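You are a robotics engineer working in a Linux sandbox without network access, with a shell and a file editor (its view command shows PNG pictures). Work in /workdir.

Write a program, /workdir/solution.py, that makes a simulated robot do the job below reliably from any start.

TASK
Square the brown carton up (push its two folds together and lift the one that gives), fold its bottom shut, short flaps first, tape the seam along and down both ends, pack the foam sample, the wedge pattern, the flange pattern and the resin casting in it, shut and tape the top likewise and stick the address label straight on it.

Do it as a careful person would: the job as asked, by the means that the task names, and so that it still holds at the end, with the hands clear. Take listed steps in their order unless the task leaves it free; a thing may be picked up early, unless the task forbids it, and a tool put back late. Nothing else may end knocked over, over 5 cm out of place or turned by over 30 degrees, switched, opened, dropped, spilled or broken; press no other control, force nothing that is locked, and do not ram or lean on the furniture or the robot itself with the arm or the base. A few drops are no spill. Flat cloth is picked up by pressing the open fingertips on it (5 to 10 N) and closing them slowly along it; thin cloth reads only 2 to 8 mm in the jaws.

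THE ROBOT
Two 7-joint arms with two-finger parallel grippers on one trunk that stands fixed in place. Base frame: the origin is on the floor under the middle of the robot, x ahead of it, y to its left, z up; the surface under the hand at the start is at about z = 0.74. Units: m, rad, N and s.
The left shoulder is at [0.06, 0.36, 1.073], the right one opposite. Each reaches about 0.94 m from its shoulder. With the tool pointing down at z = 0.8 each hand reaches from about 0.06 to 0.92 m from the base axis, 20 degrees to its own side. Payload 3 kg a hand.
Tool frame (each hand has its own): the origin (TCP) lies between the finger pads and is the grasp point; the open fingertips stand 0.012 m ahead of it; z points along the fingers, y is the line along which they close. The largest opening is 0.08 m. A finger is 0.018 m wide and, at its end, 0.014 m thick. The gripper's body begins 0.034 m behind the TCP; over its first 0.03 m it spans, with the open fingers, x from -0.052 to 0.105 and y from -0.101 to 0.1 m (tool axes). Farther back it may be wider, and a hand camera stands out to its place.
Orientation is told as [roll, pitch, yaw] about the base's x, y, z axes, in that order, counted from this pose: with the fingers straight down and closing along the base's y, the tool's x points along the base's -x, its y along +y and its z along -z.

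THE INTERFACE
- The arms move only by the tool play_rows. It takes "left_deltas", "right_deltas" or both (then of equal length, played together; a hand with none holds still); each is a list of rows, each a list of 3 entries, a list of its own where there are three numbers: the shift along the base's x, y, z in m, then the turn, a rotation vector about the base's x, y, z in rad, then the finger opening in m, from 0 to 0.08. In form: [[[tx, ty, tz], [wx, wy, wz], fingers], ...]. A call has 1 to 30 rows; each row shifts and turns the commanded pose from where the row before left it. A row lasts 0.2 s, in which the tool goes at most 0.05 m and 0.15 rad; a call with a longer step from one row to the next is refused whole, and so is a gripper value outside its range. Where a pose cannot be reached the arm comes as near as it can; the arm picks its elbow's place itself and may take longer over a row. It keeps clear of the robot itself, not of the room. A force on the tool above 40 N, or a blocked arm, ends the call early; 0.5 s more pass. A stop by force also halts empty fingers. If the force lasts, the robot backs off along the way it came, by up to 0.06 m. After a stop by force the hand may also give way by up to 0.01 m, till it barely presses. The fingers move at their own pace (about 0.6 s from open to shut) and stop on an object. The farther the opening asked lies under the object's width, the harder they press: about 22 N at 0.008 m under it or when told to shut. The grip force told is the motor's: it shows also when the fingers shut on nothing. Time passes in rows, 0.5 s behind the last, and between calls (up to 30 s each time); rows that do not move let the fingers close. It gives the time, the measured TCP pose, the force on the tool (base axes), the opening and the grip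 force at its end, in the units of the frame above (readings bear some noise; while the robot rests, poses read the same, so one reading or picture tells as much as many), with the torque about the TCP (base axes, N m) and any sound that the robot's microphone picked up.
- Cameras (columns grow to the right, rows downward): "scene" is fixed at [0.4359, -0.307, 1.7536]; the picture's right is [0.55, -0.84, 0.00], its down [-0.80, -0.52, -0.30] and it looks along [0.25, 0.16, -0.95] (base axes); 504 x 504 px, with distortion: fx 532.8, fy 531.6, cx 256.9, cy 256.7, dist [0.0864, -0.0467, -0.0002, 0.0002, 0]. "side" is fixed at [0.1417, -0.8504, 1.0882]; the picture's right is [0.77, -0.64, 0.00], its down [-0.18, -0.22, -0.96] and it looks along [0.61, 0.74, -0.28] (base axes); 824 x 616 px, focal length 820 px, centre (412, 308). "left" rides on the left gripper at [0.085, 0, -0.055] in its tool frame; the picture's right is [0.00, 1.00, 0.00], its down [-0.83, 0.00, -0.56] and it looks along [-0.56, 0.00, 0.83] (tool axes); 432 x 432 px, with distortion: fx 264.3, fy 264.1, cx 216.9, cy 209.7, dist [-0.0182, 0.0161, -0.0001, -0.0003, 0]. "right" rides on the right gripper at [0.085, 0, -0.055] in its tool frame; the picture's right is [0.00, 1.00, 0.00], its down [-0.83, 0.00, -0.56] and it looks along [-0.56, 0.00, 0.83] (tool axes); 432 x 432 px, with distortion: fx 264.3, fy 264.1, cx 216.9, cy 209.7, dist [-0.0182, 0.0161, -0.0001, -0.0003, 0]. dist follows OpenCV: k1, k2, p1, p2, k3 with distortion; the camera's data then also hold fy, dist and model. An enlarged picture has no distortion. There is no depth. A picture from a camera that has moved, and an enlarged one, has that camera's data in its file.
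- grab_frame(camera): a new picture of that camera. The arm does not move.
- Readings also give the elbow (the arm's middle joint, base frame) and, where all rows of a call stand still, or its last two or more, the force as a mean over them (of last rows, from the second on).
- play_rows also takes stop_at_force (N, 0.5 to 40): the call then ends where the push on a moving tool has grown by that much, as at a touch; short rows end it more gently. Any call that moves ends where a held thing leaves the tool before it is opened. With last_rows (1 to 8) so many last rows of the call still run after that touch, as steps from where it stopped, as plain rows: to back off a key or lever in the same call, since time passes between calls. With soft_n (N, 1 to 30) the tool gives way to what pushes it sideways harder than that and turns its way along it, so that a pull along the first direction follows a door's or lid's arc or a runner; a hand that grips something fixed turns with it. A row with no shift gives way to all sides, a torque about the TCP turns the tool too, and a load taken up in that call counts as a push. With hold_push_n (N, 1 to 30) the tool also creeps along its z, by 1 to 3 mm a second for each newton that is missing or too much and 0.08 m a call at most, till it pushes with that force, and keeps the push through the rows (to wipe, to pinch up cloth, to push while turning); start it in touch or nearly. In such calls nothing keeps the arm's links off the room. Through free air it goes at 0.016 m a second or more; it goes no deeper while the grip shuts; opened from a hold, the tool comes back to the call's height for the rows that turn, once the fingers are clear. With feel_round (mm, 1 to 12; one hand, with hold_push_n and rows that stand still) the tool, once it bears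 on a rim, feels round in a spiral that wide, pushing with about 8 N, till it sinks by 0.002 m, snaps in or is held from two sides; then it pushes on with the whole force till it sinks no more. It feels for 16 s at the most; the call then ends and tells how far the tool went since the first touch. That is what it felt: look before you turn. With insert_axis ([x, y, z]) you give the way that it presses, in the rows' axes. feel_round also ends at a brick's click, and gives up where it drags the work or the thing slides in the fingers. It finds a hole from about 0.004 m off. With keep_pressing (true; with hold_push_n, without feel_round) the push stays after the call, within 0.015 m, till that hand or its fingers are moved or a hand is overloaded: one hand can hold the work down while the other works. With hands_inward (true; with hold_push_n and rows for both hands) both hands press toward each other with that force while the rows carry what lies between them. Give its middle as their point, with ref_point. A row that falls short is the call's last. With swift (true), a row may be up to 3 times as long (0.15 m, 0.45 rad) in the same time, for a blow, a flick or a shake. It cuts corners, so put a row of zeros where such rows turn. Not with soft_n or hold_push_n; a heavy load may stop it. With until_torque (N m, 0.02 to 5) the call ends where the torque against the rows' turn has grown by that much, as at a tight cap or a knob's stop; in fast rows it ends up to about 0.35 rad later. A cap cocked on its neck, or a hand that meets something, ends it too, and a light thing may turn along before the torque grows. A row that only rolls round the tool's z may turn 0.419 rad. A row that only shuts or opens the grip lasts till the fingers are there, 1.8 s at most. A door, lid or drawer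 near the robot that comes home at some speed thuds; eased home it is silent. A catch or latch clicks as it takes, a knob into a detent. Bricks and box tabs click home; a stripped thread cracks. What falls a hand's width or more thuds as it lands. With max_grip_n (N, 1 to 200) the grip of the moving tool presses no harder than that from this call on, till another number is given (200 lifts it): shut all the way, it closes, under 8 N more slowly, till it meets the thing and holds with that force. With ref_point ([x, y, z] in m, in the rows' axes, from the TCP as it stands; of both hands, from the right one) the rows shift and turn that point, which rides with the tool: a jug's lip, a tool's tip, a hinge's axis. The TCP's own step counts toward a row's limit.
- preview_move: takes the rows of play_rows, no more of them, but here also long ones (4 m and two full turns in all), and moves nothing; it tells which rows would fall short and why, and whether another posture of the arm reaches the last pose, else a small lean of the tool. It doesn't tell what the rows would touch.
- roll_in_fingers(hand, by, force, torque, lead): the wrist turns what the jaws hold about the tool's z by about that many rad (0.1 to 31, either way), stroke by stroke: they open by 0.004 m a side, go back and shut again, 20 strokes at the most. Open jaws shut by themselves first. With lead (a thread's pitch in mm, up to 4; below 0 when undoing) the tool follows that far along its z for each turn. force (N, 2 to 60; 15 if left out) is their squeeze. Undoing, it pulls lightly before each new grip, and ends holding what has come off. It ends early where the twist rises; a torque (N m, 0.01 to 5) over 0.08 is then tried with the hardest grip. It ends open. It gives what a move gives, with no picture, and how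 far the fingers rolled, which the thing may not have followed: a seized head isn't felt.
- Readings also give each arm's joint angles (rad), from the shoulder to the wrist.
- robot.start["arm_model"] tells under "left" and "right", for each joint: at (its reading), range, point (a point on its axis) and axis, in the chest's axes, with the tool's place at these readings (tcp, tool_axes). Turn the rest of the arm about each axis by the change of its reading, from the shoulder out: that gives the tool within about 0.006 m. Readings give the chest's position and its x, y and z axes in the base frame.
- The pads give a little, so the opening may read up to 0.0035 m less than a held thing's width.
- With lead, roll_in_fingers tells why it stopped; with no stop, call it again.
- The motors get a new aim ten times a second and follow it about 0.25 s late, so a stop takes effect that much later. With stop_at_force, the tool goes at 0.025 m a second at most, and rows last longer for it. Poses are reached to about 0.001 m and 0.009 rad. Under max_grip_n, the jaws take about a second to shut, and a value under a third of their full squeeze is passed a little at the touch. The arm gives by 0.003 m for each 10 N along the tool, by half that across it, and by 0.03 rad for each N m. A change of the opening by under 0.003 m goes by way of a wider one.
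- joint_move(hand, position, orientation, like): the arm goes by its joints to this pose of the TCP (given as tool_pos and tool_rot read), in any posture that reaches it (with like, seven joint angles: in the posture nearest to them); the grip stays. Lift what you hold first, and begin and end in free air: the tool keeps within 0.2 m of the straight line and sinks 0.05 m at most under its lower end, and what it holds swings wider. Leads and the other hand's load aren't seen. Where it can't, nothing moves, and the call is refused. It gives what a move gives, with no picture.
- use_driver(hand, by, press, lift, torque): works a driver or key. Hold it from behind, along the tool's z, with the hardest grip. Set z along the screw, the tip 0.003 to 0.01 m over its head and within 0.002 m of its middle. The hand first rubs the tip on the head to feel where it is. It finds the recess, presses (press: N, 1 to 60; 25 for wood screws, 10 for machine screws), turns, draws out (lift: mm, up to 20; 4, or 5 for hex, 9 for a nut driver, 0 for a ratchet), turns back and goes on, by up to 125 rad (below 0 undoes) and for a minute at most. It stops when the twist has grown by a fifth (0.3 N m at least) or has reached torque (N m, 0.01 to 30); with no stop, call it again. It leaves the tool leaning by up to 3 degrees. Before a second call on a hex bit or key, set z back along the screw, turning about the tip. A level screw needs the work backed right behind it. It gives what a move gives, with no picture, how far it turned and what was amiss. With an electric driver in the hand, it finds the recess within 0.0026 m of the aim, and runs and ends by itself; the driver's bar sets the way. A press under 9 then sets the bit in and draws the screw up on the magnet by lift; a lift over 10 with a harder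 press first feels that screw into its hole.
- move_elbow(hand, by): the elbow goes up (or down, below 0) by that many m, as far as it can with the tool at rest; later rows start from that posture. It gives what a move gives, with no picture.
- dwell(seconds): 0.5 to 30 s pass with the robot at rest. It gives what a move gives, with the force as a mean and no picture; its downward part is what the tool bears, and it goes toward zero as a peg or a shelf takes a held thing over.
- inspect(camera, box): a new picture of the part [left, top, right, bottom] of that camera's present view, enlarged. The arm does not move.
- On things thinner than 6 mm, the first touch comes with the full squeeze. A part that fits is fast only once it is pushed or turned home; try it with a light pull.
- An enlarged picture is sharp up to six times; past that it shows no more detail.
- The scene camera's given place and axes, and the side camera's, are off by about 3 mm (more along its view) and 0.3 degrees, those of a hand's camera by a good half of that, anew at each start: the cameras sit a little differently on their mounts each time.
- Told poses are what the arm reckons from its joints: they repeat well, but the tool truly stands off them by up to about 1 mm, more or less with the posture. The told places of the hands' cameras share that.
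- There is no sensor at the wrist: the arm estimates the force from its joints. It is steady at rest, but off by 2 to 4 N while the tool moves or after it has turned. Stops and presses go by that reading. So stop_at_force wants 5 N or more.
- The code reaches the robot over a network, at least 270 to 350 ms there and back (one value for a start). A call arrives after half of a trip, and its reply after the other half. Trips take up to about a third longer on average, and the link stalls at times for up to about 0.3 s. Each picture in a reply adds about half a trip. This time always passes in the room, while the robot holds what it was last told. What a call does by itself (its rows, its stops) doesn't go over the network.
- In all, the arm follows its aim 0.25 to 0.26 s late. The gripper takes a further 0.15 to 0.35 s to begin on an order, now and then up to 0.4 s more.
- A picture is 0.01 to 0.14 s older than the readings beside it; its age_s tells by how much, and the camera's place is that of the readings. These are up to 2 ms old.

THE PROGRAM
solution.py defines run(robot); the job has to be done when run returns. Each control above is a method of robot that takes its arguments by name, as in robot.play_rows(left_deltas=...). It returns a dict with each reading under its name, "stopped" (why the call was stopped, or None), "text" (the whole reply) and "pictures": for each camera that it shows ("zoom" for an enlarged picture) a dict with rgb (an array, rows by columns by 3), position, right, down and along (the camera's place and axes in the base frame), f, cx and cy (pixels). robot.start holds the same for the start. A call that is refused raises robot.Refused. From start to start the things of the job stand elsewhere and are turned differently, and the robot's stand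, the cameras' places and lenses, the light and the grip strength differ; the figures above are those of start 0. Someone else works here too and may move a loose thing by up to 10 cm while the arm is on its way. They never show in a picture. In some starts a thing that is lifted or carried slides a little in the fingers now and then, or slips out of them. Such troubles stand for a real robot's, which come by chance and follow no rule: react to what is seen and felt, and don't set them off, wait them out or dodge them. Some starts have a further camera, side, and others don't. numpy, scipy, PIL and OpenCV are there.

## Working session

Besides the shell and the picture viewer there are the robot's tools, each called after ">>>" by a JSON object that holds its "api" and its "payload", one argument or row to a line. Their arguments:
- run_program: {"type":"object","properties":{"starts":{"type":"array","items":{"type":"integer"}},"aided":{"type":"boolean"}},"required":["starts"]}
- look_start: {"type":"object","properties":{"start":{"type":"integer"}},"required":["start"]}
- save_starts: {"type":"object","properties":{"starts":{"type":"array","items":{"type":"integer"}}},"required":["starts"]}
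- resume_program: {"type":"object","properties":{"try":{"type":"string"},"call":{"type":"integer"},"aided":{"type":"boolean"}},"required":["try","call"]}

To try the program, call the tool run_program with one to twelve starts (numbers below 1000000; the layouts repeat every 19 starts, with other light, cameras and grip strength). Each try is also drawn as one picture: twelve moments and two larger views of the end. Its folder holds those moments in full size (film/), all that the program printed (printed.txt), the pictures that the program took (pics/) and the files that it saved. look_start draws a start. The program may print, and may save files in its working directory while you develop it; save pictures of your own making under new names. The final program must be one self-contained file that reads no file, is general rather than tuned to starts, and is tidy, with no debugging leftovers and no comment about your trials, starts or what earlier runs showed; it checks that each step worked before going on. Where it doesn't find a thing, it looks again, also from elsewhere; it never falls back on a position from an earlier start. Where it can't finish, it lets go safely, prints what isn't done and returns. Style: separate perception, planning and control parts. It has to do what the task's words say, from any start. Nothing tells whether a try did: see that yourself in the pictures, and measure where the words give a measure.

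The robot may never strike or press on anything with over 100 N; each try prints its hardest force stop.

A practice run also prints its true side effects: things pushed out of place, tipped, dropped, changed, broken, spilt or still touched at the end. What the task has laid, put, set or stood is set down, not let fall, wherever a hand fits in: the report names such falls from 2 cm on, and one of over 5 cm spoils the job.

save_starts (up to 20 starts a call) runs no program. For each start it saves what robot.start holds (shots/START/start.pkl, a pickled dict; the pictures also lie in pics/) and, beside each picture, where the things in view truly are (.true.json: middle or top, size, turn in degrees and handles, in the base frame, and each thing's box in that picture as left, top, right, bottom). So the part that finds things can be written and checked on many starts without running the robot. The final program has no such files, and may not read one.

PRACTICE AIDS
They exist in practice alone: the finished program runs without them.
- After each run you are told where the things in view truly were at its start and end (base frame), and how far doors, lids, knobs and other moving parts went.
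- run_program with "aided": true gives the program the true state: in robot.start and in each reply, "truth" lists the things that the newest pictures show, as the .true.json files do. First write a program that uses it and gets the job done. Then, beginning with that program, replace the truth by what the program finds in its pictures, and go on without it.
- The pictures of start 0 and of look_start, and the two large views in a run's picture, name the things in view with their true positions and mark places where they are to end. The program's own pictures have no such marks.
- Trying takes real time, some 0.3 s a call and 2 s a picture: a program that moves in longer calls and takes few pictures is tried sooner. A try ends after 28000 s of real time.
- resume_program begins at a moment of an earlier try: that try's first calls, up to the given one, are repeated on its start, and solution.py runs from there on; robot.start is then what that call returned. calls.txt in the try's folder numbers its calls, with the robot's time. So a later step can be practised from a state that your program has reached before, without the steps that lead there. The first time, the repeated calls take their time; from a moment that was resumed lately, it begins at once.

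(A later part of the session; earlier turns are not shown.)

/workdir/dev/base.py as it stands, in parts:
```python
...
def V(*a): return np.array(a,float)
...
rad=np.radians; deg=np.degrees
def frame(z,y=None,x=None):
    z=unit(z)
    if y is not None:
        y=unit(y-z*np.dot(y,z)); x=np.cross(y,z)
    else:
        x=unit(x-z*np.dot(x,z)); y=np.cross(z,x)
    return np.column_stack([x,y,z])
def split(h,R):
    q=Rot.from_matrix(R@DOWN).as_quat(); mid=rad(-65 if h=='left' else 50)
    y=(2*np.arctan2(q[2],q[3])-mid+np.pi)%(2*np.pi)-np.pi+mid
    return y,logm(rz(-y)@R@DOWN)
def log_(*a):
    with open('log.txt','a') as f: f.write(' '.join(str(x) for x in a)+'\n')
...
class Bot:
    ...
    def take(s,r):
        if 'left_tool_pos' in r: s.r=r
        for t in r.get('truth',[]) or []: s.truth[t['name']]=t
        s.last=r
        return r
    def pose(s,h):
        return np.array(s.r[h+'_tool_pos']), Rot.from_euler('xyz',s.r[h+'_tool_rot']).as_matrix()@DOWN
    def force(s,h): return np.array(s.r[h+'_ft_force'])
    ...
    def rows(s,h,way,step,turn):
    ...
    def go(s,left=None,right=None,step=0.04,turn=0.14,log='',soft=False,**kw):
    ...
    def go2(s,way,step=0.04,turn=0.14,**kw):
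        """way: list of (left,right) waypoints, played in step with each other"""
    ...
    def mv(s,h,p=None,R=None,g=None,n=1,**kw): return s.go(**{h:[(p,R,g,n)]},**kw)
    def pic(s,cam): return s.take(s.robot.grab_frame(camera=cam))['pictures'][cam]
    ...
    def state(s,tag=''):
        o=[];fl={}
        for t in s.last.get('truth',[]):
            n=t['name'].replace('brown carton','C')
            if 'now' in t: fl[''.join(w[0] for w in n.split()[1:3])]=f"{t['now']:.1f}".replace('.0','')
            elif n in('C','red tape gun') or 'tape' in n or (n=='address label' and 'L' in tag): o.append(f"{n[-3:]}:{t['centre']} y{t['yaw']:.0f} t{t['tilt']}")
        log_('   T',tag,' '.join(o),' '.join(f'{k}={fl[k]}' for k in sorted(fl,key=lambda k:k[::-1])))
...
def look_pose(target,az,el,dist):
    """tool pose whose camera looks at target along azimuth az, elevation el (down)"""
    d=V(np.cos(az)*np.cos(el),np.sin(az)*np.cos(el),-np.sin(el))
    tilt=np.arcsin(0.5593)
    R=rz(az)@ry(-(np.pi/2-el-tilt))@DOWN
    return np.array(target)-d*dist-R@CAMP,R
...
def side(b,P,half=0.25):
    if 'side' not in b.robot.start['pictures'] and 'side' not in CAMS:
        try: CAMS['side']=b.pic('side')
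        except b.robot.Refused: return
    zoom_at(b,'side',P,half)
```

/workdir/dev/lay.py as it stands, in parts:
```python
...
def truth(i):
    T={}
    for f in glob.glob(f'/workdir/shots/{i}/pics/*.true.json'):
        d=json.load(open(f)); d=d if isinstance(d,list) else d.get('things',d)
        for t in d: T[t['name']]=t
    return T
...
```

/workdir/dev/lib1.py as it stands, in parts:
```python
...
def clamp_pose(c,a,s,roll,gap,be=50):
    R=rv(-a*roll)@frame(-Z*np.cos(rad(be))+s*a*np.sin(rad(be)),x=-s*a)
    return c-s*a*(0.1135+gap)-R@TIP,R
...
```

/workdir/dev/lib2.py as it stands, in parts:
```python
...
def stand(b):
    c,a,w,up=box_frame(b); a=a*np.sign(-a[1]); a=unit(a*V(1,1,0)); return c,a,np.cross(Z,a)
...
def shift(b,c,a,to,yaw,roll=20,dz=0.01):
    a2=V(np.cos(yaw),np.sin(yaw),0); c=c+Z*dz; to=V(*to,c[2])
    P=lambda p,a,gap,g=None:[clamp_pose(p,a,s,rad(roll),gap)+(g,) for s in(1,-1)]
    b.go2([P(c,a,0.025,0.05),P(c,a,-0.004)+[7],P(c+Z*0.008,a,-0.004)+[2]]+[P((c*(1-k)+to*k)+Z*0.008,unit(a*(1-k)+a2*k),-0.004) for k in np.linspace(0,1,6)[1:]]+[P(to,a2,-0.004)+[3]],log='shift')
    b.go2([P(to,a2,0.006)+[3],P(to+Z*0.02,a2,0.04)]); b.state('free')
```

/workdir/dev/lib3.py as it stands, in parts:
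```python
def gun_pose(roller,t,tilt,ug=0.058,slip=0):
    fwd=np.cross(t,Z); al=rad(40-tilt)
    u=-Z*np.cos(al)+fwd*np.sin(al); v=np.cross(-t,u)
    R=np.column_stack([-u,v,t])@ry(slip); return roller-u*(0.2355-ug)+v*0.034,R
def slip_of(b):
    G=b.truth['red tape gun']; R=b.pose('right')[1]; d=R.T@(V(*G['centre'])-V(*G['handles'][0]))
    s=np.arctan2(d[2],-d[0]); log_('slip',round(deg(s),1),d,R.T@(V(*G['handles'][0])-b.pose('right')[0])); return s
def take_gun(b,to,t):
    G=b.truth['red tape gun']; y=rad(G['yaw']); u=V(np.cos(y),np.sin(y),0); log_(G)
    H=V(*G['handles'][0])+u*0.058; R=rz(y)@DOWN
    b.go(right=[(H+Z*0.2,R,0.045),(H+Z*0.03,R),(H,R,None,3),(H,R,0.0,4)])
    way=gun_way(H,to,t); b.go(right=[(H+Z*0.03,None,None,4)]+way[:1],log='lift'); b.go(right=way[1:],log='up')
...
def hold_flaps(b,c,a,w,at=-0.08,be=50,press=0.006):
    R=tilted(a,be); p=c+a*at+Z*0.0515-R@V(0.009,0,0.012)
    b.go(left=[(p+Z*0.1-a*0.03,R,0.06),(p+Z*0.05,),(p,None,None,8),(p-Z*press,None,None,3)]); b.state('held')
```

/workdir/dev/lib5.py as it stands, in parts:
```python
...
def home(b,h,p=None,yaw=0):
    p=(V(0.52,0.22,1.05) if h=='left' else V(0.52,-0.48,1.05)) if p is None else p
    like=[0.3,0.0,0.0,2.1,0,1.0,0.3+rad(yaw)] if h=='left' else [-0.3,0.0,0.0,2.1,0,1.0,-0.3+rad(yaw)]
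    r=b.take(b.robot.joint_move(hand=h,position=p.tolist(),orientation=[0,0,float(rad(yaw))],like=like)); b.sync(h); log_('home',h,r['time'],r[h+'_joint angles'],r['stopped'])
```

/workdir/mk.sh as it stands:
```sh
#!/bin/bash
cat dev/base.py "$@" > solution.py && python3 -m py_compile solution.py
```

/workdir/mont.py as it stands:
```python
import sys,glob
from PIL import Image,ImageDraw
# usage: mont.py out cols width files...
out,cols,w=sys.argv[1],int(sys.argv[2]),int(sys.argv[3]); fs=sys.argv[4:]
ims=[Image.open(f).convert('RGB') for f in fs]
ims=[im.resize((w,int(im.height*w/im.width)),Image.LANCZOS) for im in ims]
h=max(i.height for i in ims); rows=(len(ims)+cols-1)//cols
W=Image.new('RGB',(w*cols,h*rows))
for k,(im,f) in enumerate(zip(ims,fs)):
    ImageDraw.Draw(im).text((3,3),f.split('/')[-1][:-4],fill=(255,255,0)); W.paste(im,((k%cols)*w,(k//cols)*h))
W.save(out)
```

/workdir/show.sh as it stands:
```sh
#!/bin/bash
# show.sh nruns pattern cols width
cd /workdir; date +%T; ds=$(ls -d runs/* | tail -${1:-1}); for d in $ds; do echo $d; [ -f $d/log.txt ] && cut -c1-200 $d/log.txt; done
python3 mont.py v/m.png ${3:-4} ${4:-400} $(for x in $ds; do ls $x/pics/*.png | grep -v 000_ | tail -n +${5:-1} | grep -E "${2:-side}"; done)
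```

```bash
cd /workdir; cat > dev/e11.py <<'E'
def main(b,n):
    b.pic('scene'); c,a,w=stand(b); home(b,'left'); home(b,'right')
    P=lambda gap:[clamp_pose(c+Z*0.12,a,s,rad(20),gap)+(0.05,) for s in(1,-1)]
    b.go2([P(0.05)]); shift(b,c,a,(0.585,-0.125),rad(-106),dz=0.012)
    b.go(left=[(b.cmd['left'][0]+Z*0.15,)],right=[(b.cmd['right'][0]+Z*0.15,)]); home(b,'left'); home(b,'right'); b.pic('scene'); c,a,w=stand(b)
    top=c[2]+0.0515; E=c+a*0.1135; E[2]=top; F=E-a*0.227
    take_gun(b,E+a*0.07,w); b.pic('scene'); sl=slip_of(b); b.showq=True
    G=lambda P,t:gun_pose(P,w,t,0.058,sl)
    hold_flaps(b,c,a,w,-0.09,50,0.007)
    def st(P,t,n=2):
        r=b.take(b.robot.play_rows(right_deltas=b.rows('right',[G(P,t)+(None,n),(None,None,None,2)],0.04,0.14)[0])); b.cmd['right']=G(P,t)
        d=(P-E)*1e3; f=b.force('right')
        return '(%.0f,%.0f,%d) %.0f,%.0f M%.1f w%.0f%s%s'%(d@a,d[2],t,f@a,f[2],V(*r['right_moment'])@w,r['right_gripper_width']*1e3,''.join(l[6:] for l in r['text'].split('\n') if 'heard' in l).upper(),' SHORT' if 'short' in r['text'] else '')
    def trial(lane,t0,over,z0):
        O=E+w*lane; rr=0.012-over; o=[]
        b.go(right=[G(O+a*0.04+Z*0.03,45),G(O+a*0.03-Z*z0,t0)],soft=True)
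        o.append(st(O+a*0.015-Z*z0,t0)); o.append(st(O+a*rr-Z*z0,t0,4))
        for z in np.linspace(-z0,-0.006,5)[1:]: o.append(st(O+a*rr+Z*z,t0))
        for ph in(30,60,90):
            k=rad(ph); o.append(st(O+(a*np.cos(k)+Z*np.sin(k))*np.interp(ph,[0,45],[rr,0.009])-Z*0.002*(ph<45),min(t0,119-ph),3))
        o.append(st(O-a*0.02+Z*0.008,25)); o.append(st(O-a*0.04+Z*0.008,22))
        for h in(0.03,0.06,0.09,0.12,0.15): o.append(st(O-a*0.04+Z*h,22))
        log_(' | '.join(o)); b.state(); side(b,E-Z*0.02,0.12)
    trial(-0.052,80,0.006,0.05); trial(0.052,42,0.012,0.05); trial(0,80,0.006,0.05)
E
./mk.sh dev/lib[1-5].py dev/e11.py
```

```text
(no output)
```

>>> {"api": "resume_program", "payload": {
  "try": "037_start3",
  "call": 179,
  "aided": true
}}

```text
start 3: the program crashed; ended at 515 s after 1 calls; force stops 0; side effects: none; picture: runs/039_start3/film.png
truly, at the start (base frame, m): brown carton middle [0.65, -0.22, 0.742], turned -90.0 degrees; foam sample middle [0.761, -0.072, 0.755], turned -11.0 degrees; brown carton inside top [0.608, -0.22, 0.823], turned -90.0 degrees; wedge pattern middle [0.612, 0.115, 0.753], turned -134.0 degrees; flange pattern middle [0.59, -0.012, 0.755], turned 66.0 degrees; resin casting middle [0.489, 0.086, 0.757], turned 122.0 degrees; address label middle [0.805, 0.04, 0.815], turned -90.0 degrees; brown carton back bottom flap middle [0.561, -0.38, 0.751], turned to 0.0 degrees (shut 90.0, open 0.0); brown carton right bottom flap middle [0.565, -0.41, 0.745], turned to -0.0 degrees (shut 90.0, open 0.0); brown carton back wall middle [0.65, -0.38, 0.751], turned to 178.0 degrees (shut 90.0, open 0.0); brown carton right wall middle [0.65, -0.41, 0.745], turned to 2.0 degrees (shut 90.0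, open 0.0); brown carton front bottom flap middle [0.561, -0.22, 0.742], turned to 0.0 degrees (shut 90.0, open 0.0); brown carton left bottom flap middle [0.565, -0.19, 0.748], turned to 0.0 degrees (shut 90.0, open 0.0); brown carton back top flap middle [0.739, -0.38, 0.751], turned to 0.0 degrees (shut 90.0, open 0.0); brown carton right top flap middle [0.735, -0.41, 0.745], turned to -0.0 degrees (shut 90.0, open 0.0); brown carton left wall middle [0.65, -0.19, 0.748], turned to 2.0 degrees (shut 90.0, open 0.0)
truly, at the end (base frame, m): brown carton middle [0.67, -0.188, 0.79], turned -96.0 degrees; foam sample middle [0.761, -0.072, 0.755], turned -11.0 degrees; wedge pattern middle [0.612, 0.115, 0.753], turned -134.0 degrees; resin casting middle [0.471, 0.077, 0.757], turned 113.0 degrees; address label middle [0.805, 0.04, 0.815], turned -90.0 degrees; red tape gun middle [0.697, -0.655, 0.769], turned 10.0 degrees; brown carton left top flap middle [0.596, -0.11, 0.834], turned to 89.9 degrees (shut 90.0, open 0.0); brown carton left wall middle [0.6, -0.07, 0.79], turned to 88.9 degrees (shut 90.0, open 0.0); label feeder middle [0.831, 0.04, 0.777], turned -90.0 degrees; brown carton front top flap middle [0.63, -0.184, 0.838], turned to 89.9 degrees (shut 90.0, open 0.0); brown carton back top flap middle [0.547, -0.178, 0.838], turned to 90.2 degrees (shut 90.0, open 0.0); brown carton right top flap middle [0.58, -0.252, 0.834], turned to 89.9 degrees (shut 90.0, open 0.0); brown carton back wall middle [0.507, -0.174, 0.79], turned to 91.1 degrees (shut 90.0, open 0.0); brown carton back bottom flap middle [0.547, -0.178, 0.742], turned to 90.0 degrees (shut 90.0, open 0.0); brown carton right wall middle [0.577, -0.292, 0.79], turned to 88.9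 degrees (shut 90.0, open 0.0)
truly, parts that move: brown carton back bottom flap turns from 90 (shut) to 0 (open) degrees: 0 at the start, 0 to 90 on the way, 90 at the end; brown carton right bottom flap turns from 90 (shut) to 0 (open) degrees: -0 at the start, -0 to 89.7 on the way, 89.7 at the end; brown carton back wall turns from 90 (shut) to 0 (open) degrees: 178 at the start, 91.1 to 178 on the way, 91.1 at the end; brown carton right wall turns from 90 (shut) to 0 (open) degrees: 2 at the start, 2 to 88.9 on the way, 88.9 at the end; brown carton front bottom flap turns from 90 (shut) to 0 (open) degrees: 0 at the start, 0 to 90 on the way, 90 at the end; brown carton left bottom flap turns from 90 (shut) to 0 (open) degrees: 0 at the start, 0 to 0 on the way, 0 at the end; brown carton back top flap turns from 90 (shut) to 0 (open) degrees: 0 at the start, 0 to 90.3 on the way, 90.2 at the end; brown carton right top flap turns from 90 (shut) to 0 (open) degrees: -0 at the start, -0 to 90 on the way, 89.9 at the end
Traceback (most recent call last):
  File "solution.py", line 180, in run
    try: main(b,start_no())
         ~~~~^^^^^^^^^^^^^^
  File "solution.py", line 381, in main
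    b.pic('scene'); c,a,w=stand(b); home(b,'left'); home(b,'right')
                          ~~~~~^^^
  File "solution.py", line 245, in stand
    c,a,w,up=box_frame(b); a=a*np.sign(-a[1]); a=unit(a*V(1,1,0)); return c,a,np.cross(Z,a)
             ~~~~~~~~~^^^
  File "solution.py", line 171, in box_frame
    T=b.truth; F=V(*T['brown carton']['centre']); I=V(*T['brown carton inside']['top'])
                                                       ~^^^^^^^^^^^^^^^^^^^^^^^
KeyError: 'brown carton inside'
```

```bash
cd /workdir; python3 - <<'E'
s=open('dev/e11.py').read()
s='''def stand(b):
    C=b.truth['brown carton']; y=rad(C['yaw']); a=V(np.cos(y),np.sin(y),0); w=np.cross(Z,a); return V(*C['centre'])-w*0.08175,a,w
'''+s
open('dev/e11.py','w').write(s)
E
./mk.sh dev/lib[1-5].py dev/e11.py
```

```text
(no output)
```

>>> {"api": "resume_program", "payload": {
  "try": "037_start3",
  "call": 179,
  "aided": true
}}

```text
start 3: the program ran to its end; ended at 657 s after 71 calls; force stops 0; side effects: parcel back top is still touched; parcel front top is still touched; tape gun is still touched; picture: runs/040_start3/film.png
truly, at the start (base frame, m): brown carton middle [0.65, -0.22, 0.742], turned -90.0 degrees; foam sample middle [0.761, -0.072, 0.755], turned -11.0 degrees; brown carton inside top [0.608, -0.22, 0.823], turned -90.0 degrees; wedge pattern middle [0.612, 0.115, 0.753], turned -134.0 degrees; flange pattern middle [0.59, -0.012, 0.755], turned 66.0 degrees; resin casting middle [0.489, 0.086, 0.757], turned 122.0 degrees; address label middle [0.805, 0.04, 0.815], turned -90.0 degrees; brown carton back bottom flap middle [0.561, -0.38, 0.751], turned to 0.0 degrees (shut 90.0, open 0.0); brown carton right bottom flap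 middle [0.565, -0.41, 0.745], turned to -0.0 degrees (shut 90.0, open 0.0); brown carton back wall middle [0.65, -0.38, 0.751], turned to 178.0 degrees (shut 90.0, open 0.0); brown carton right wall middle [0.65, -0.41, 0.745], turned to 2.0 degrees (shut 90.0, open 0.0); brown carton front bottom flap middle [0.561, -0.22, 0.742], turned to 0.0 degrees (shut 90.0, open 0.0); brown carton left bottom flap middle [0.565, -0.19, 0.748], turned to 0.0 degrees (shut 90.0, open 0.0); brown carton back top flap middle [0.739, -0.38, 0.751], turned to 0.0 degrees (shut 90.0, open 0.0); brown carton right top flap middle [0.735, -0.41, 0.745], turned to -0.0 degrees (shut 90.0, open 0.0); brown carton left wall middle [0.65, -0.19, 0.748], turned to 2.0 degrees (shut 90.0, open 0.0)
truly, at the end (base frame, m): brown carton middle [0.664, -0.146, 0.79], turned -107.0 degrees; foam sample middle [0.761, -0.072, 0.755], turned -11.0 degrees; wedge pattern middle [0.611, 0.117, 0.753], turned -134.0 degrees; resin casting middle [0.471, 0.077, 0.757], turned 113.0 degrees; address label middle [0.805, 0.04, 0.815], turned -90.0 degrees; brown carton left top flap middle [0.606, -0.056, 0.834], turned to 89.8 degrees (shut 90.0, open 0.0); brown carton left wall middle [0.617, -0.017, 0.79], turned to 88.8 degrees (shut 90.0, open 0.0); red tape gun middle [0.561, -0.199, 1.135], turned -105.0 degrees; brown carton front top flap middle [0.625, -0.134, 0.838], turned to 89.9 degrees (shut 90.0, open 0.0); brown carton back top flap middle [0.545, -0.114, 0.838], turned to 90.0 degrees (shut 90.0, open 0.0); brown carton back wall middle [0.506, -0.102, 0.79], turned to 91.2 degrees (shut 90.0, open 0.0); brown carton front bottom flap middle [0.625, -0.134, 0.742], turned to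 90.0 degrees (shut 90.0, open 0.0); brown carton back bottom flap middle [0.545, -0.114, 0.742], turned to 90.0 degrees (shut 90.0, open 0.0); brown carton right top flap middle [0.564, -0.192, 0.834], turned to 89.8 degrees (shut 90.0, open 0.0); brown carton right wall middle [0.553, -0.231, 0.79], turned to 88.8 degrees (shut 90.0, open 0.0); label feeder middle [0.831, 0.04, 0.777], turned -90.0 degrees
truly, parts that move: brown carton back bottom flap turns from 90 (shut) to 0 (open) degrees: 0 at the start, 0 to 90 on the way, 90 at the end; brown carton right bottom flap turns from 90 (shut) to 0 (open) degrees: -0 at the start, -0 to 89.7 on the way, 89.7 at the end; brown carton back wall turns from 90 (shut) to 0 (open) degrees: 178 at the start, 91.1 to 178 on the way, 91.2 at the end; brown carton right wall turns from 90 (shut) to 0 (open) degrees: 2 at the start, 2 to 88.9 on the way, 88.8 at the end; brown carton front bottom flap turns from 90 (shut) to 0 (open) degrees: 0 at the start, 0 to 90 on the way, 90 at the end; brown carton left bottom flap turns from 90 (shut) to 0 (open) degrees: 0 at the start, 0 to 0 on the way, 0 at the end; brown carton back top flap turns from 90 (shut) to 0 (open) degrees: 0 at the start, 0 to 90.2 on the way, 90 at the end; brown carton right top flap turns from 90 (shut) to 0 (open) degrees: -0 at the start, -0 to 89.9 on the way, 89.8 at the end
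```

```bash
cd /workdir; cat runs/040_start3/log.txt | sed -E 's/ (bb|fb|lb|rb|bw|lw|rw|bt|ft|lt|rt)=[0-9.-]+//g' | tail -22; python3 mont.py v/m.png 3 520 runs/040_start3/pics/*zoom.png
```

```text
   T free C:[0.664, -0.147, 0.79] y-106 t90 gun:[0.697, -0.655, 0.769] y10 t0
[534]  l p633,37,973 e0.9,0.1,-0.1 a4 F-1,2,-4 M-0.3,0.3,0.3 w50.0  
[534]  r p538,-287,973 e-1.3,-0.3,0.1 a5 F-1,1,0 M-0.2,-0.0,-0.0 w50.0  
home left 537.6 [0.199, -0.173, 0.094, 2.323, 0.017, 0.993, 0.283] None
home right 540.8 [-0.267, -0.188, 0.012, 2.34, 0.0, 0.991, -0.257] None
{'name': 'red tape gun', 'centre': [0.697, -0.655, 0.769], 'size': [0.307, 0.125, 0.058], 'yaw': 10.0, 'tilt': 0, 'foot_top_z': [0.74, 0.798], 'handles': [[0.608, -0.688, 0.769]]}
[547]  r p665,-677,768 e-0.3,0.9,-1.0 a3 F1,0,3 M-0.1,0.2,0.1 w22.0  
[551] lift r p580,-468,989 e-0.3,2.5,-1.3 a3 F1,2,-4 M-0.4,-0.0,0.3 w22.0  
[556] up r p499,-362,1005 e0.3,2.1,-2.0 a5 F4,2,-6 M0.2,-0.1,-0.3 w22.0  
slip 0.9 [-0.0935  0.0174  0.0015] [ 0.0588  0.0006 -0.0022]
[564]  l p611,-34,854 e0.2,0.6,4.8 a5 F-2,2,8 M-0.2,0.3,0.2 w60.2 q0.2,0.7,0.3,1.7,1.0,0.9,-2.2 
   T held C:[0.664, -0.147, 0.79] y-106 t90 gun:[0.493, -0.37, 0.967] y57 t91
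[566]  r p457,-380,904 e-0.4,2.4,-2.1 a5 F3,3,-4 M0.1,0.1,-0.2 w22.0 q-0.4,0.2,0.5,3.0,-2.7,1.6,0.6 
(15,-50,80) -2,-6 M-0.0 w22 | (6,-50,80) 2,-4 M-0.5 w22 | (6,-39,80) 1,-8 M-0.5 w22 | (6,-28,80) 1,-7 M-0.5 w22 | (6,-17,80) 0,-7 M-0.4 w23 | (6,-6,80) 0,-8 M-0.4 w23 | (7,2,80) -1,-8 M-0.4 w23 | (4,8,59) -1,-6 M0.1 w22 | (-0,9,29) -0,-2 M-0.0 w22 | (-20,8,25) -0,3 M-0.1 w23 | (-40,8,22) -1,2 M-0.2 w23 | (-40,30,22) -4,-7 M0.2 w22 | (-40,60,22) -4,-6 M0.3 w22 | (-40,90,22) -3,-7 M0.3 w22 | (-40,120,22) -5,-7 M0.3 w22 | (-40,150,22) -4,-7 M0.3 w22
   T  C:[0.663, -0.147, 0.79] y-107 t90 gun:[0.512, -0.184, 1.139] y-107 t90
[598]  r p584,-313,966 e-0.4,2.5,-1.4 a4 F2,3,-5 M0.2,-0.1,-0.2 w22.0 q-0.4,0.1,0.6,2.7,-2.6,1.3,-0.2 
(15,-50,42) -3,-6 M0.2 w22 | (0,-50,42) 3,-5 M-0.5 w22 | (0,-39,42) 1,-7 M-0.5 w22 | (0,-28,42) -0,-7 M-0.4 w22 | (0,-17,42) 1,-8 M-0.4 w22 | (0,-6,42) -1,-7 M-0.5 w22 | (5,1,42) -2,-6 M-0.1 w22 | (4,8,42) -4,-7 M0.2 w22 | (0,9,29) -0,-4 M-0.0 w22 | (-20,8,25) 1,-0 M-0.5 w23 | (-40,8,22) -2,2 M-0.2 w24 | (-40,30,22) -4,-6 M0.2 w22 | (-40,60,22) -3,-7 M0.3 w22 | (-40,90,22) -4,-6 M0.3 w22 | (-40,120,22) -3,-6 M0.3 w22 | (-40,150,22) -4,-7 M0.3 w22
   T  C:[0.664, -0.146, 0.79] y-107 t90 gun:[0.612, -0.213, 1.137] y-106 t90
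[629]  r p506,-394,904 e-0.7,2.8,-1.1 a11 F3,2,-4 M0.1,0.1,-0.1 w22.0 q-0.4,0.2,0.4,2.9,-2.8,1.6,0.6 
(15,-50,80) -3,-6 M-0.0 w22 | (6,-50,80) 3,-6 M-0.6 w22 RIP | (6,-39,80) 1,-8 M-0.6 w23 RIP | (6,-28,80) 0,-6 M-0.6 w23 SNAP, RIP | (6,-17,80) 2,-8 M-0.5 w23 RIP | (6,-6,80) 0,-6 M-0.4 w23 RIP | (7,2,80) 1,-8 M-0.3 w23 | (4,8,59) 1,-4 M-0.3 w22 RIP | (0,9,29) -0,-5 M-0.1 w22 RIP | (-20,8,25) 2,-3 M-0.5 w24 | (-40,8,22) -1,3 M-0.2 w24 | (-40,30,22) -4,-7 M0.4 w22 RIP | (-40,60,22) -4,-8 M0.3 w22 | (-40,90,22) -3,-8 M0.4 w22 | (-40,120,22) -4,-5 M0.4 w22 SNAP | (-40,150,22) -4,-6 M0.3 w22
   T  C:[0.664, -0.146, 0.79] y-107 t90 gun:[0.561, -0.199, 1.135] y-105 t90
wall 278.49255776405334
```

View /workdir/v/m.png

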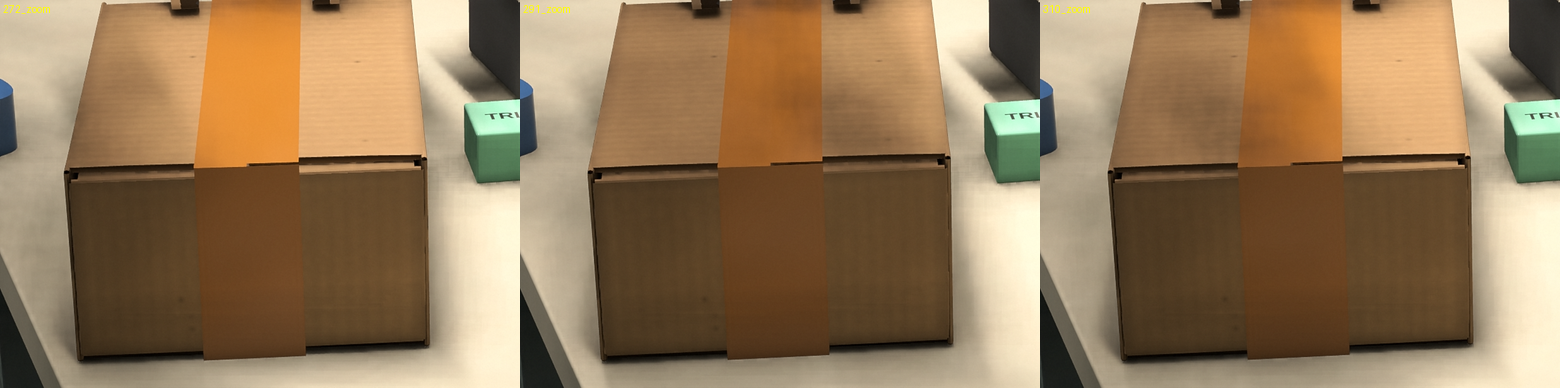

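```bash
cd /workdir
cat > dev/e12.py <<'E'
def stand(b):
    C=b.truth['brown carton']; y=rad(C['yaw']); a=V(np.cos(y),np.sin(y),0); w=np.cross(Z,a); return V(*C['centre'])-w*0.08175,a,w
def lab(b,tag):
    L=b.truth['address label']; p,R=b.pose('left'); log_(tag,L['centre'],L['yaw'],L['tilt'],L.get('size'),L.get('foot_top_z'),'in hand',R.T@(V(*L['centre'])-p), 'seen' if any(t['name']=='address label' for t in b.last['truth']) else 'stale')
def main(b,n):
    b.pic('scene'); c,a,w=stand(b); home(b,'left'); home(b,'right'); b.pic('scene'); b.showq=True
    L=b.truth['address label']; y=rad(L['yaw']+90); f=V(np.cos(y),np.sin(y),0); lc=V(*L['centre']); lab(b,'start')
    H=lambda f,t:frame(f*np.cos(rad(t))-Z*np.sin(rad(t)),x=np.cross(Z,f))
    R=H(f,33); p=lc-f*0.055+Z*0.001
    b.go(left=[(p-f*0.08+Z*0.12,R,0.03),(p-f*0.04+Z*0.004,),(p,None,None,5)],log='at'); side(b,lc,0.1)
    b.go(left=[(None,None,0.0,5)],log='shut'); lab(b,'shut'); side(b,lc,0.1)
    b.go(left=[(p-f*0.02+Z*0.02,None,None,4),(p-f*0.07+Z*0.07,None,None,5),(p-f*0.12+Z*0.15,)],log='up'); b.pic('scene'); lab(b,'up'); b.pic('left')
    top=c[2]+0.0515; R=H(a,36); q=c-a*0.069-w*0.042; q[2]=top
    b.go(left=[(q+Z*0.13,R),(q+Z*0.09,),(None,None,None,3)],log='over'); b.pic('scene'); lab(b,'over')
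    pr,Rr=look_pose(q+a*0.05+Z*0.03,rad(30),rad(25),0.25); b.mv('right',pr,Rr,0.0,soft=True); b.pic('right'); side(b,q+a*0.05+Z*0.03,0.12)
E
./mk.sh dev/lib[1-5].py dev/e12.py
```

```text
(no output)
```

>>> {"api": "resume_program", "payload": {
  "try": "037_start3",
  "call": 179,
  "aided": true
}}

```text
start 3: the program ran to its end; ended at 547 s after 17 calls; force stops 0; side effects: parcel label is still touched; picture: runs/041_start3/film.png
truly, at the start (base frame, m): brown carton middle [0.65, -0.22, 0.742], turned -90.0 degrees; foam sample middle [0.761, -0.072, 0.755], turned -11.0 degrees; brown carton inside top [0.608, -0.22, 0.823], turned -90.0 degrees; wedge pattern middle [0.612, 0.115, 0.753], turned -134.0 degrees; flange pattern middle [0.59, -0.012, 0.755], turned 66.0 degrees; resin casting middle [0.489, 0.086, 0.757], turned 122.0 degrees; address label middle [0.805, 0.04, 0.815], turned -90.0 degrees; brown carton back bottom flap middle [0.561, -0.38, 0.751], turned to 0.0 degrees (shut 90.0, open 0.0); brown carton right bottom flap middle [0.565, -0.41, 0.745], turned to -0.0 degrees (shut 90.0, open 0.0); brown carton back wall middle [0.65, -0.38, 0.751], turned to 178.0 degrees (shut 90.0, open 0.0); brown carton right wall middle [0.65, -0.41, 0.745], turned to 2.0 degrees (shut 90.0, open 0.0); brown carton front bottom flap middle [0.561, -0.22, 0.742], turned to 0.0 degrees (shut 90.0, open 0.0); brown carton left bottom flap middle [0.565, -0.19, 0.748], turned to 0.0 degrees (shut 90.0, open 0.0); brown carton back top flap middle [0.739, -0.38, 0.751], turned to 0.0 degrees (shut 90.0, open 0.0); brown carton right top flap middle [0.735, -0.41, 0.745], turned to -0.0 degrees (shut 90.0, open 0.0);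 brown carton left wall middle [0.65, -0.19, 0.748], turned to 2.0 degrees (shut 90.0, open 0.0)
truly, at the end (base frame, m): brown carton middle [0.67, -0.188, 0.79], turned -96.0 degrees; foam sample middle [0.761, -0.072, 0.755], turned -11.0 degrees; wedge pattern middle [0.612, 0.115, 0.753], turned -134.0 degrees; resin casting middle [0.471, 0.077, 0.757], turned 113.0 degrees; address label middle [0.547, -0.15, 0.887], turned 173.0 degrees; brown carton left top flap middle [0.596, -0.11, 0.834], turned to 89.9 degrees (shut 90.0, open 0.0); brown carton back top flap middle [0.547, -0.178, 0.838], turned to 90.2 degrees (shut 90.0, open 0.0); brown carton front top flap middle [0.63, -0.184, 0.838], turned to 89.9 degrees (shut 90.0, open 0.0); brown carton left wall middle [0.6, -0.07, 0.79], turned to 88.9 degrees (shut 90.0, open 0.0); brown carton back wall middle [0.507, -0.174, 0.79], turned to 91.1 degrees (shut 90.0, open 0.0); brown carton right top flap middle [0.58, -0.252, 0.834], turned to 89.9 degrees (shut 90.0, open 0.0); brown carton back bottom flap middle [0.547, -0.178, 0.742], turned to 90.0 degrees (shut 90.0, open 0.0); brown carton right wall middle [0.577, -0.292, 0.79], turned to 88.9 degrees (shut 90.0, open 0.0); label feeder middle [0.83, 0.04, 0.777], turned -90.0 degrees
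truly, parts that move: brown carton back bottom flap turns from 90 (shut) to 0 (open) degrees: 0 at the start, 0 to 90 on the way, 90 at the end; brown carton right bottom flap turns from 90 (shut) to 0 (open) degrees: -0 at the start, -0 to -0 on the way, -0 at the end; brown carton back wall turns from 90 (shut) to 0 (open) degrees: 178 at the start, 91.1 to 178 on the way, 91.1 at the end; brown carton right wall turns from 90 (shut) to 0 (open) degrees: 2 at the start, 2 to 88.9 on the way, 88.9 at the end; brown carton front bottom flap turns from 90 (shut) to 0 (open) degrees: 0 at the start, 0 to 0 on the way, 0 at the end; brown carton left bottom flap turns from 90 (shut) to 0 (open) degrees: 0 at the start, 0 to 0 on the way, 0 at the end; brown carton back top flap turns from 90 (shut) to 0 (open) degrees: 0 at the start, 0 to 90.2 on the way, 90.2 at the end; brown carton right top flap turns from 90 (shut) to 0 (open) degrees: -0 at the start, -0 to 89.9 on the way, 89.9 at the end
```

```bash
cd /workdir; ./show.sh 1 "zoom|left|right" 3 500; tail -3 runs/041_start3/calls.txt
```

```text
08:47:35
runs/041_start3
home left 518.3 [0.202, -0.173, 0.089, 2.323, 0.023, 0.993, 0.278] None
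home right 521.2 [-0.318, -0.19, 0.061, 2.342, 0.01, 0.991, -0.267] None
start [0.805, 0.04, 0.815] -90.0 0 [0.076, 0.114, 0.0] [0.814, 0.816] in hand [-0.2861 -0.1788  0.2336] seen
[528] at l p749,41,816 e-0.6,0.6,-0.2 a3 F1,1,-2 M-0.3,-0.1,0.1 w30.0 q0.4,0.9,0.1,1.6,-2.1,0.5,0.8 
[531] shut l p751,40,822 e0.7,-0.3,5.8 a18 F-0,3,7 M-0.2,-0.5,0.1 w6.0 q0.4,0.9,0.1,1.6,-2.1,0.5,0.8 
shut [0.805, 0.04, 0.818] -90.0 0 [0.076, 0.114, 0.0] [0.815, 0.821] in hand [0.0005 0.0256 0.0481] seen
[535] up l p630,40,965 e0.1,0.1,-0.7 a6 F2,1,-3 M-0.1,-0.0,0.3 w0.3 q0.4,0.3,0.1,2.1,-1.9,0.5,0.7 
up [0.673, 0.04, 0.927] -91.0 46 [0.076, 0.114, 0.0] [0.888, 0.965] in hand [ 0.0001 -0.0089  0.0568] seen
[542] over l p554,-107,931 e0.1,-0.9,-0.1 a6 F-0,1,0 M-0.0,0.1,0.1 w0.3 q-0.5,1.5,1.3,1.9,-1.0,0.5,-2.3 
over [0.547, -0.151, 0.887] 173.0 48 [0.076, 0.114, 0.0] [0.847, 0.928] in hand [-0.0023 -0.01    0.0619] seen
[546]  r p440,-220,973 e-0.0,-0.9,-0.6 a8 F1,-0,2 M-0.1,0.2,0.1 w0.0 q0.5,-0.4,0.0,3.0,0.7,0.0,-0.7 
wall 61.939061880111694
194 545.5 s play_rows
195 545.8 s grab_frame
196 546.3 s inspect
```

View /workdir/v/m.png

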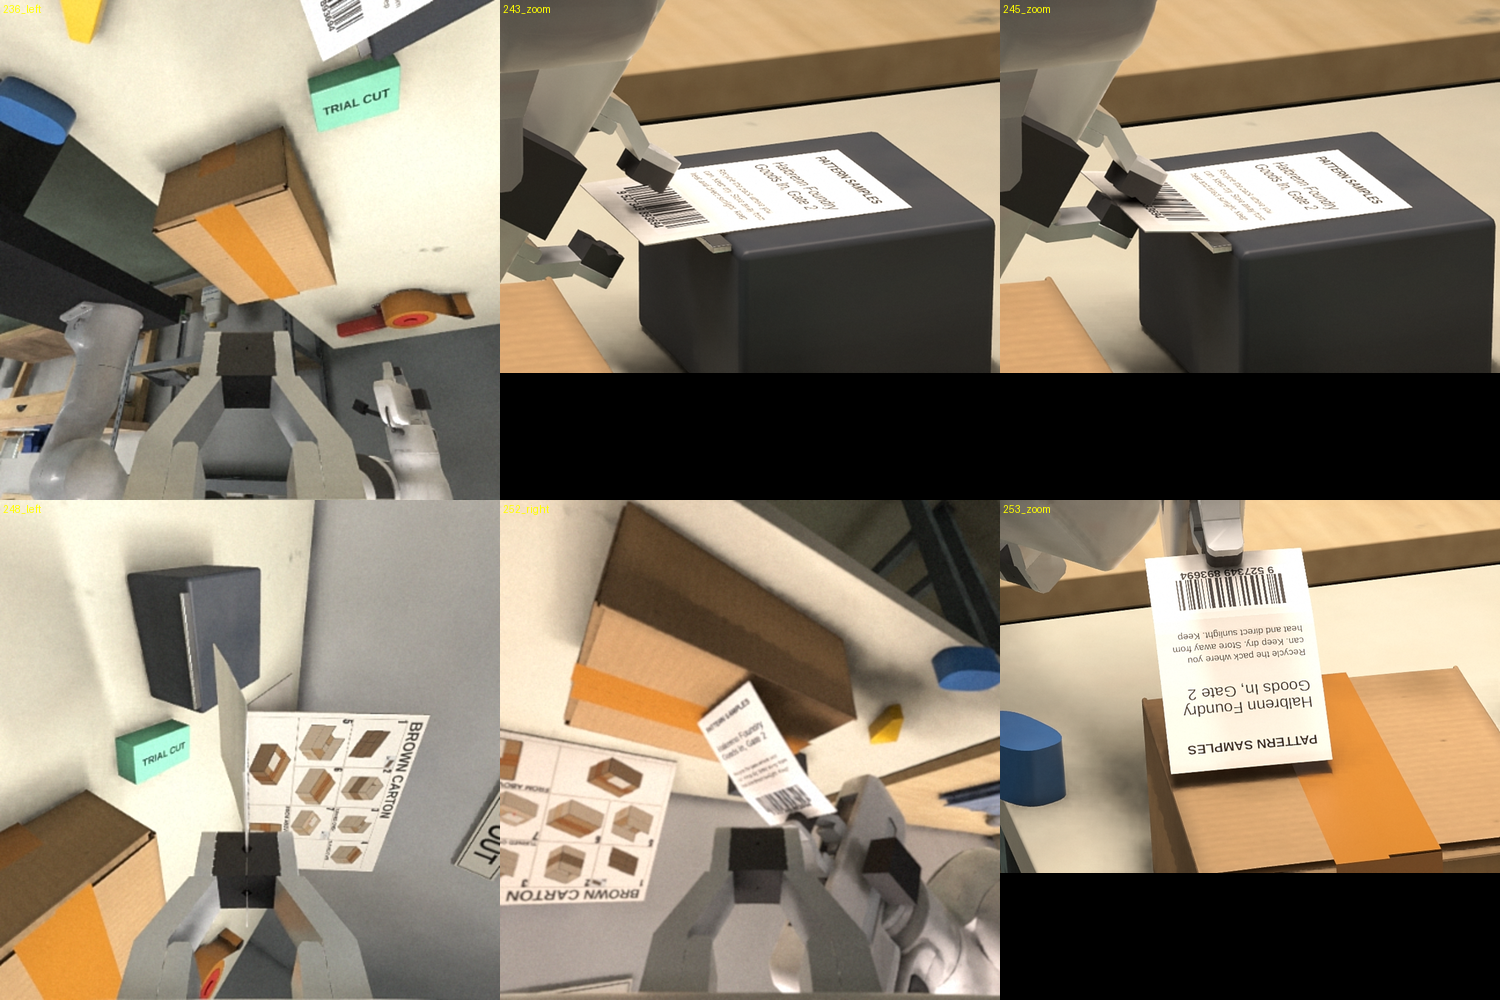

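```bash
cd /workdir; cat > dev/e13.py <<'E'
def stand(b):
    C=b.truth['brown carton']; y=rad(C['yaw']); a=V(np.cos(y),np.sin(y),0); w=np.cross(Z,a); return V(*C['centre'])-w*0.08175,a,w
def lab(b,tag):
    L=b.truth['address label']; c,a,w=stand(b); d=V(*L['centre'])-c; log_(tag,'a%.4f w%.4f z%.4f'%(d@a,d@w,d[2]-0.0515),L['yaw'],L['tilt'],L.get('foot_top_z'),'C',b.truth['brown carton']['centre'],b.truth['brown carton']['yaw'], '' if any(t['name']=='address label' for t in b.last['truth']) else 'stale')
def main(b,n):
    b.pic('scene'); c,a,w=stand(b); b.showq=True
    H=lambda f,t:frame(f*np.cos(rad(t))-Z*np.sin(rad(t)),x=np.cross(Z,f))
    top=c[2]+0.0515; q=c-a*0.082-w*0.040; q[2]=top; Ln=0.118
    b.go(left=[(q+Z*0.1,),(q+Z*0.09,H(a,12)),(q+Z*0.06,),(None,None,None,2)],log='over'); b.pic('scene'); lab(b,'over'); side(b,q+a*0.05+Z*0.02,0.1)
    RR=frame(-Z-a*0.15,x=a); home(b,'right')
    far=q+a*Ln*np.cos(rad(24)); arc=lambda h:far-a*np.sqrt(Ln**2-h*h)+Z*h
    b.go(left=[(arc(0.048),None,None,3),(arc(0.035),None,None,3),(arc(0.02),None,None,3),(None,None,None,2)],log='low'); b.pic('scene'); lab(b,'low'); side(b,q+a*0.05+Z*0.02,0.1)
    P=lambda d,h:far-a*d+Z*(0.0125+h)
    b.go(right=[(P(0.012,0.12),RR,0.03),(P(0.012,0.02),),(P(0.012,-0.002),None,None,5),(None,None,None,2),(P(0.012,0.012),None,None,2),(P(0.035,0.012),),(P(0.035,-0.002),None,None,4),(None,None,None,2)],log='press'); lab(b,'press'); side(b,q+a*0.05+Z*0.02,0.1)
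    p=b.cmd['left'][0]
    b.go(left=[(p+Z*0.003,None,0.012,4),(p+Z*0.003-a*0.03,None,None,6),(None,None,None,2)],log='off'); lab(b,'off'); side(b,q+a*0.05+Z*0.02,0.1)
    b.go(left=[(p+Z*0.1-a*0.12,)],right=[(P(0.035,0.04),None,None,3),(P(-0.1,0.12),)]); b.pic('scene'); lab(b,'free'); side(b,q+a*0.05+Z*0.02,0.1)
E
./mk.sh dev/lib[1-5].py dev/e13.py
```

```text
(no output)
```

>>> {"api": "resume_program", "payload": {
  "try": "041_start3",
  "call": 196,
  "aided": true
}}

```text
start 3: the program ran to its end; ended at 573 s after 17 calls; force stops 0; side effects: none; picture: runs/042_start3/film.png
truly, at the start (base frame, m): brown carton middle [0.65, -0.22, 0.742], turned -90.0 degrees; foam sample middle [0.761, -0.072, 0.755], turned -11.0 degrees; brown carton inside top [0.608, -0.22, 0.823], turned -90.0 degrees; wedge pattern middle [0.612, 0.115, 0.753], turned -134.0 degrees; flange pattern middle [0.59, -0.012, 0.755], turned 66.0 degrees; resin casting middle [0.489, 0.086, 0.757], turned 122.0 degrees; address label middle [0.805, 0.04, 0.815], turned -90.0 degrees; brown carton back bottom flap middle [0.561, -0.38, 0.751], turned to 0.0 degrees (shut 90.0, open 0.0); brown carton right bottom flap middle [0.565, -0.41, 0.745], turned to -0.0 degrees (shut 90.0, open 0.0); brown carton back wall middle [0.65, -0.38, 0.751], turned to 178.0 degrees (shut 90.0, open 0.0); brown carton right wall middle [0.65, -0.41, 0.745], turned to 2.0 degrees (shut 90.0, open 0.0); brown carton front bottom flap middle [0.561, -0.22, 0.742], turned to 0.0 degrees (shut 90.0, open 0.0); brown carton left bottom flap middle [0.565, -0.19, 0.748], turned to 0.0 degrees (shut 90.0, open 0.0); brown carton back top flap middle [0.739, -0.38, 0.751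], turned to 0.0 degrees (shut 90.0, open 0.0); brown carton right top flap middle [0.735, -0.41, 0.745], turned to -0.0 degrees (shut 90.0, open 0.0); brown carton left wall middle [0.65, -0.19, 0.748], turned to 2.0 degrees (shut 90.0, open 0.0)
truly, at the end (base frame, m): brown carton middle [0.67, -0.187, 0.79], turned -96.0 degrees; foam sample middle [0.761, -0.072, 0.755], turned -11.0 degrees; wedge pattern middle [0.612, 0.115, 0.753], turned -134.0 degrees; resin casting middle [0.471, 0.077, 0.757], turned 113.0 degrees; address label middle [0.55, -0.144, 0.84], turned 173.0 degrees; brown carton right top flap middle [0.581, -0.251, 0.834], turned to 89.7 degrees (shut 90.0, open 0.0); brown carton back top flap middle [0.548, -0.178, 0.838], turned to 90.0 degrees (shut 90.0, open 0.0); brown carton right wall middle [0.577, -0.292, 0.79], turned to 88.9 degrees (shut 90.0, open 0.0); brown carton left top flap middle [0.597, -0.11, 0.834], turned to 89.7 degrees (shut 90.0, open 0.0); brown carton left wall middle [0.6, -0.069, 0.79], turned to 88.9 degrees (shut 90.0, open 0.0); brown carton front top flap middle [0.63, -0.183, 0.838], turned to 89.9 degrees (shut 90.0, open 0.0); brown carton back wall middle [0.507, -0.173, 0.79], turned to 91.1 degrees (shut 90.0, open 0.0); brown carton back bottom flap middle [0.548, -0.178, 0.742], turned to 90.0 degrees (shut 90.0, open 0.0); label feeder middle [0.83, 0.04, 0.777], turned -90.0 degrees; red tape gun middle [0.697, -0.655, 0.769], turned 10.0 degrees
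truly, parts that move: brown carton back bottom flap turns from 90 (shut) to 0 (open) degrees: 0 at the start, 0 to 90 on the way, 90 at the end; brown carton right bottom flap turns from 90 (shut) to 0 (open) degrees: -0 at the start, -0 to -0 on the way, -0 at the end; brown carton back wall turns from 90 (shut) to 0 (open) degrees: 178 at the start, 91.1 to 178 on the way, 91.1 at the end; brown carton right wall turns from 90 (shut) to 0 (open) degrees: 2 at the start, 2 to 88.9 on the way, 88.9 at the end; brown carton front bottom flap turns from 90 (shut) to 0 (open) degrees: 0 at the start, 0 to 0 on the way, 0 at the end; brown carton left bottom flap turns from 90 (shut) to 0 (open) degrees: 0 at the start, 0 to 0 on the way, 0 at the end; brown carton back top flap turns from 90 (shut) to 0 (open) degrees: 0 at the start, 0 to 90.2 on the way, 90 at the end; brown carton right top flap turns from 90 (shut) to 0 (open) degrees: -0 at the start, -0 to 89.9 on the way, 89.7 at the end
```

```bash
cd /workdir; ./show.sh 1 "zoom" 3 500 4; tail -1 runs/042_start3/calls.txt
```

```text
08:54:30
runs/042_start3
[549] over l p558,-94,902 e0.1,-0.1,0.4 a5 F-0,2,-2 M-0.3,0.2,0.3 w0.3 q-0.6,1.7,1.3,2.0,-0.5,0.3,-3.0 
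over a-0.0251 w-0.0426 z0.0355 173.0 28 [0.854, 0.9] C [0.67, -0.188, 0.79] -96.0 
home right 553.2 [-0.276, -0.188, 0.017, 2.337, 0.003, 0.997, -0.257] None
[556] low l p559,-86,862 e0.3,-0.2,0.4 a5 F0,1,-1 M-0.2,0.2,0.3 w0.3 q-0.6,1.7,1.3,2.0,-0.4,0.3,-3.1 
low a-0.0292 w-0.0420 z0.0085 173.0 11 [0.84, 0.86] C [0.67, -0.188, 0.79] -96.0 
[565] press r p551,-166,854 e0.8,0.5,2.1 a5 F-0,2,8 M-0.3,0.1,0.2 w30.0 q0.1,0.3,0.2,2.3,0.2,0.4,-1.3 
press a-0.0291 w-0.0430 z0.0085 173.0 18 [0.84, 0.86] C [0.67, -0.187, 0.79] -96.0 
[569] off l p562,-56,865 e0.1,-0.2,0.8 a5 F-1,2,-2 M-0.2,0.1,0.3 w12.3 q-0.7,1.7,1.3,2.1,-0.3,0.3,-3.2 
off a-0.0302 w-0.0421 z-0.0005 173.0 4 [0.84, 0.843] C [0.67, -0.187, 0.79] -96.0 
[572]  l p571,34,962 e0.1,-0.1,0.4 a5 F-0,2,-2 M-0.4,0.3,0.3 w12.3 q-1.0,1.5,1.4,2.2,-0.2,0.4,-3.1 
[572]  r p536,-300,974 e0.7,-0.0,-0.2 a6 F1,3,1 M-0.3,0.1,0.2 w30.0 q-0.0,-0.1,0.1,2.4,0.2,0.8,-1.5 
free a-0.0302 w-0.0421 z-0.0015 173.0 0 [0.84, 0.84] C [0.67, -0.187, 0.79] -96.0 
wall 69.66416049003601
213 573.1 s inspect
```

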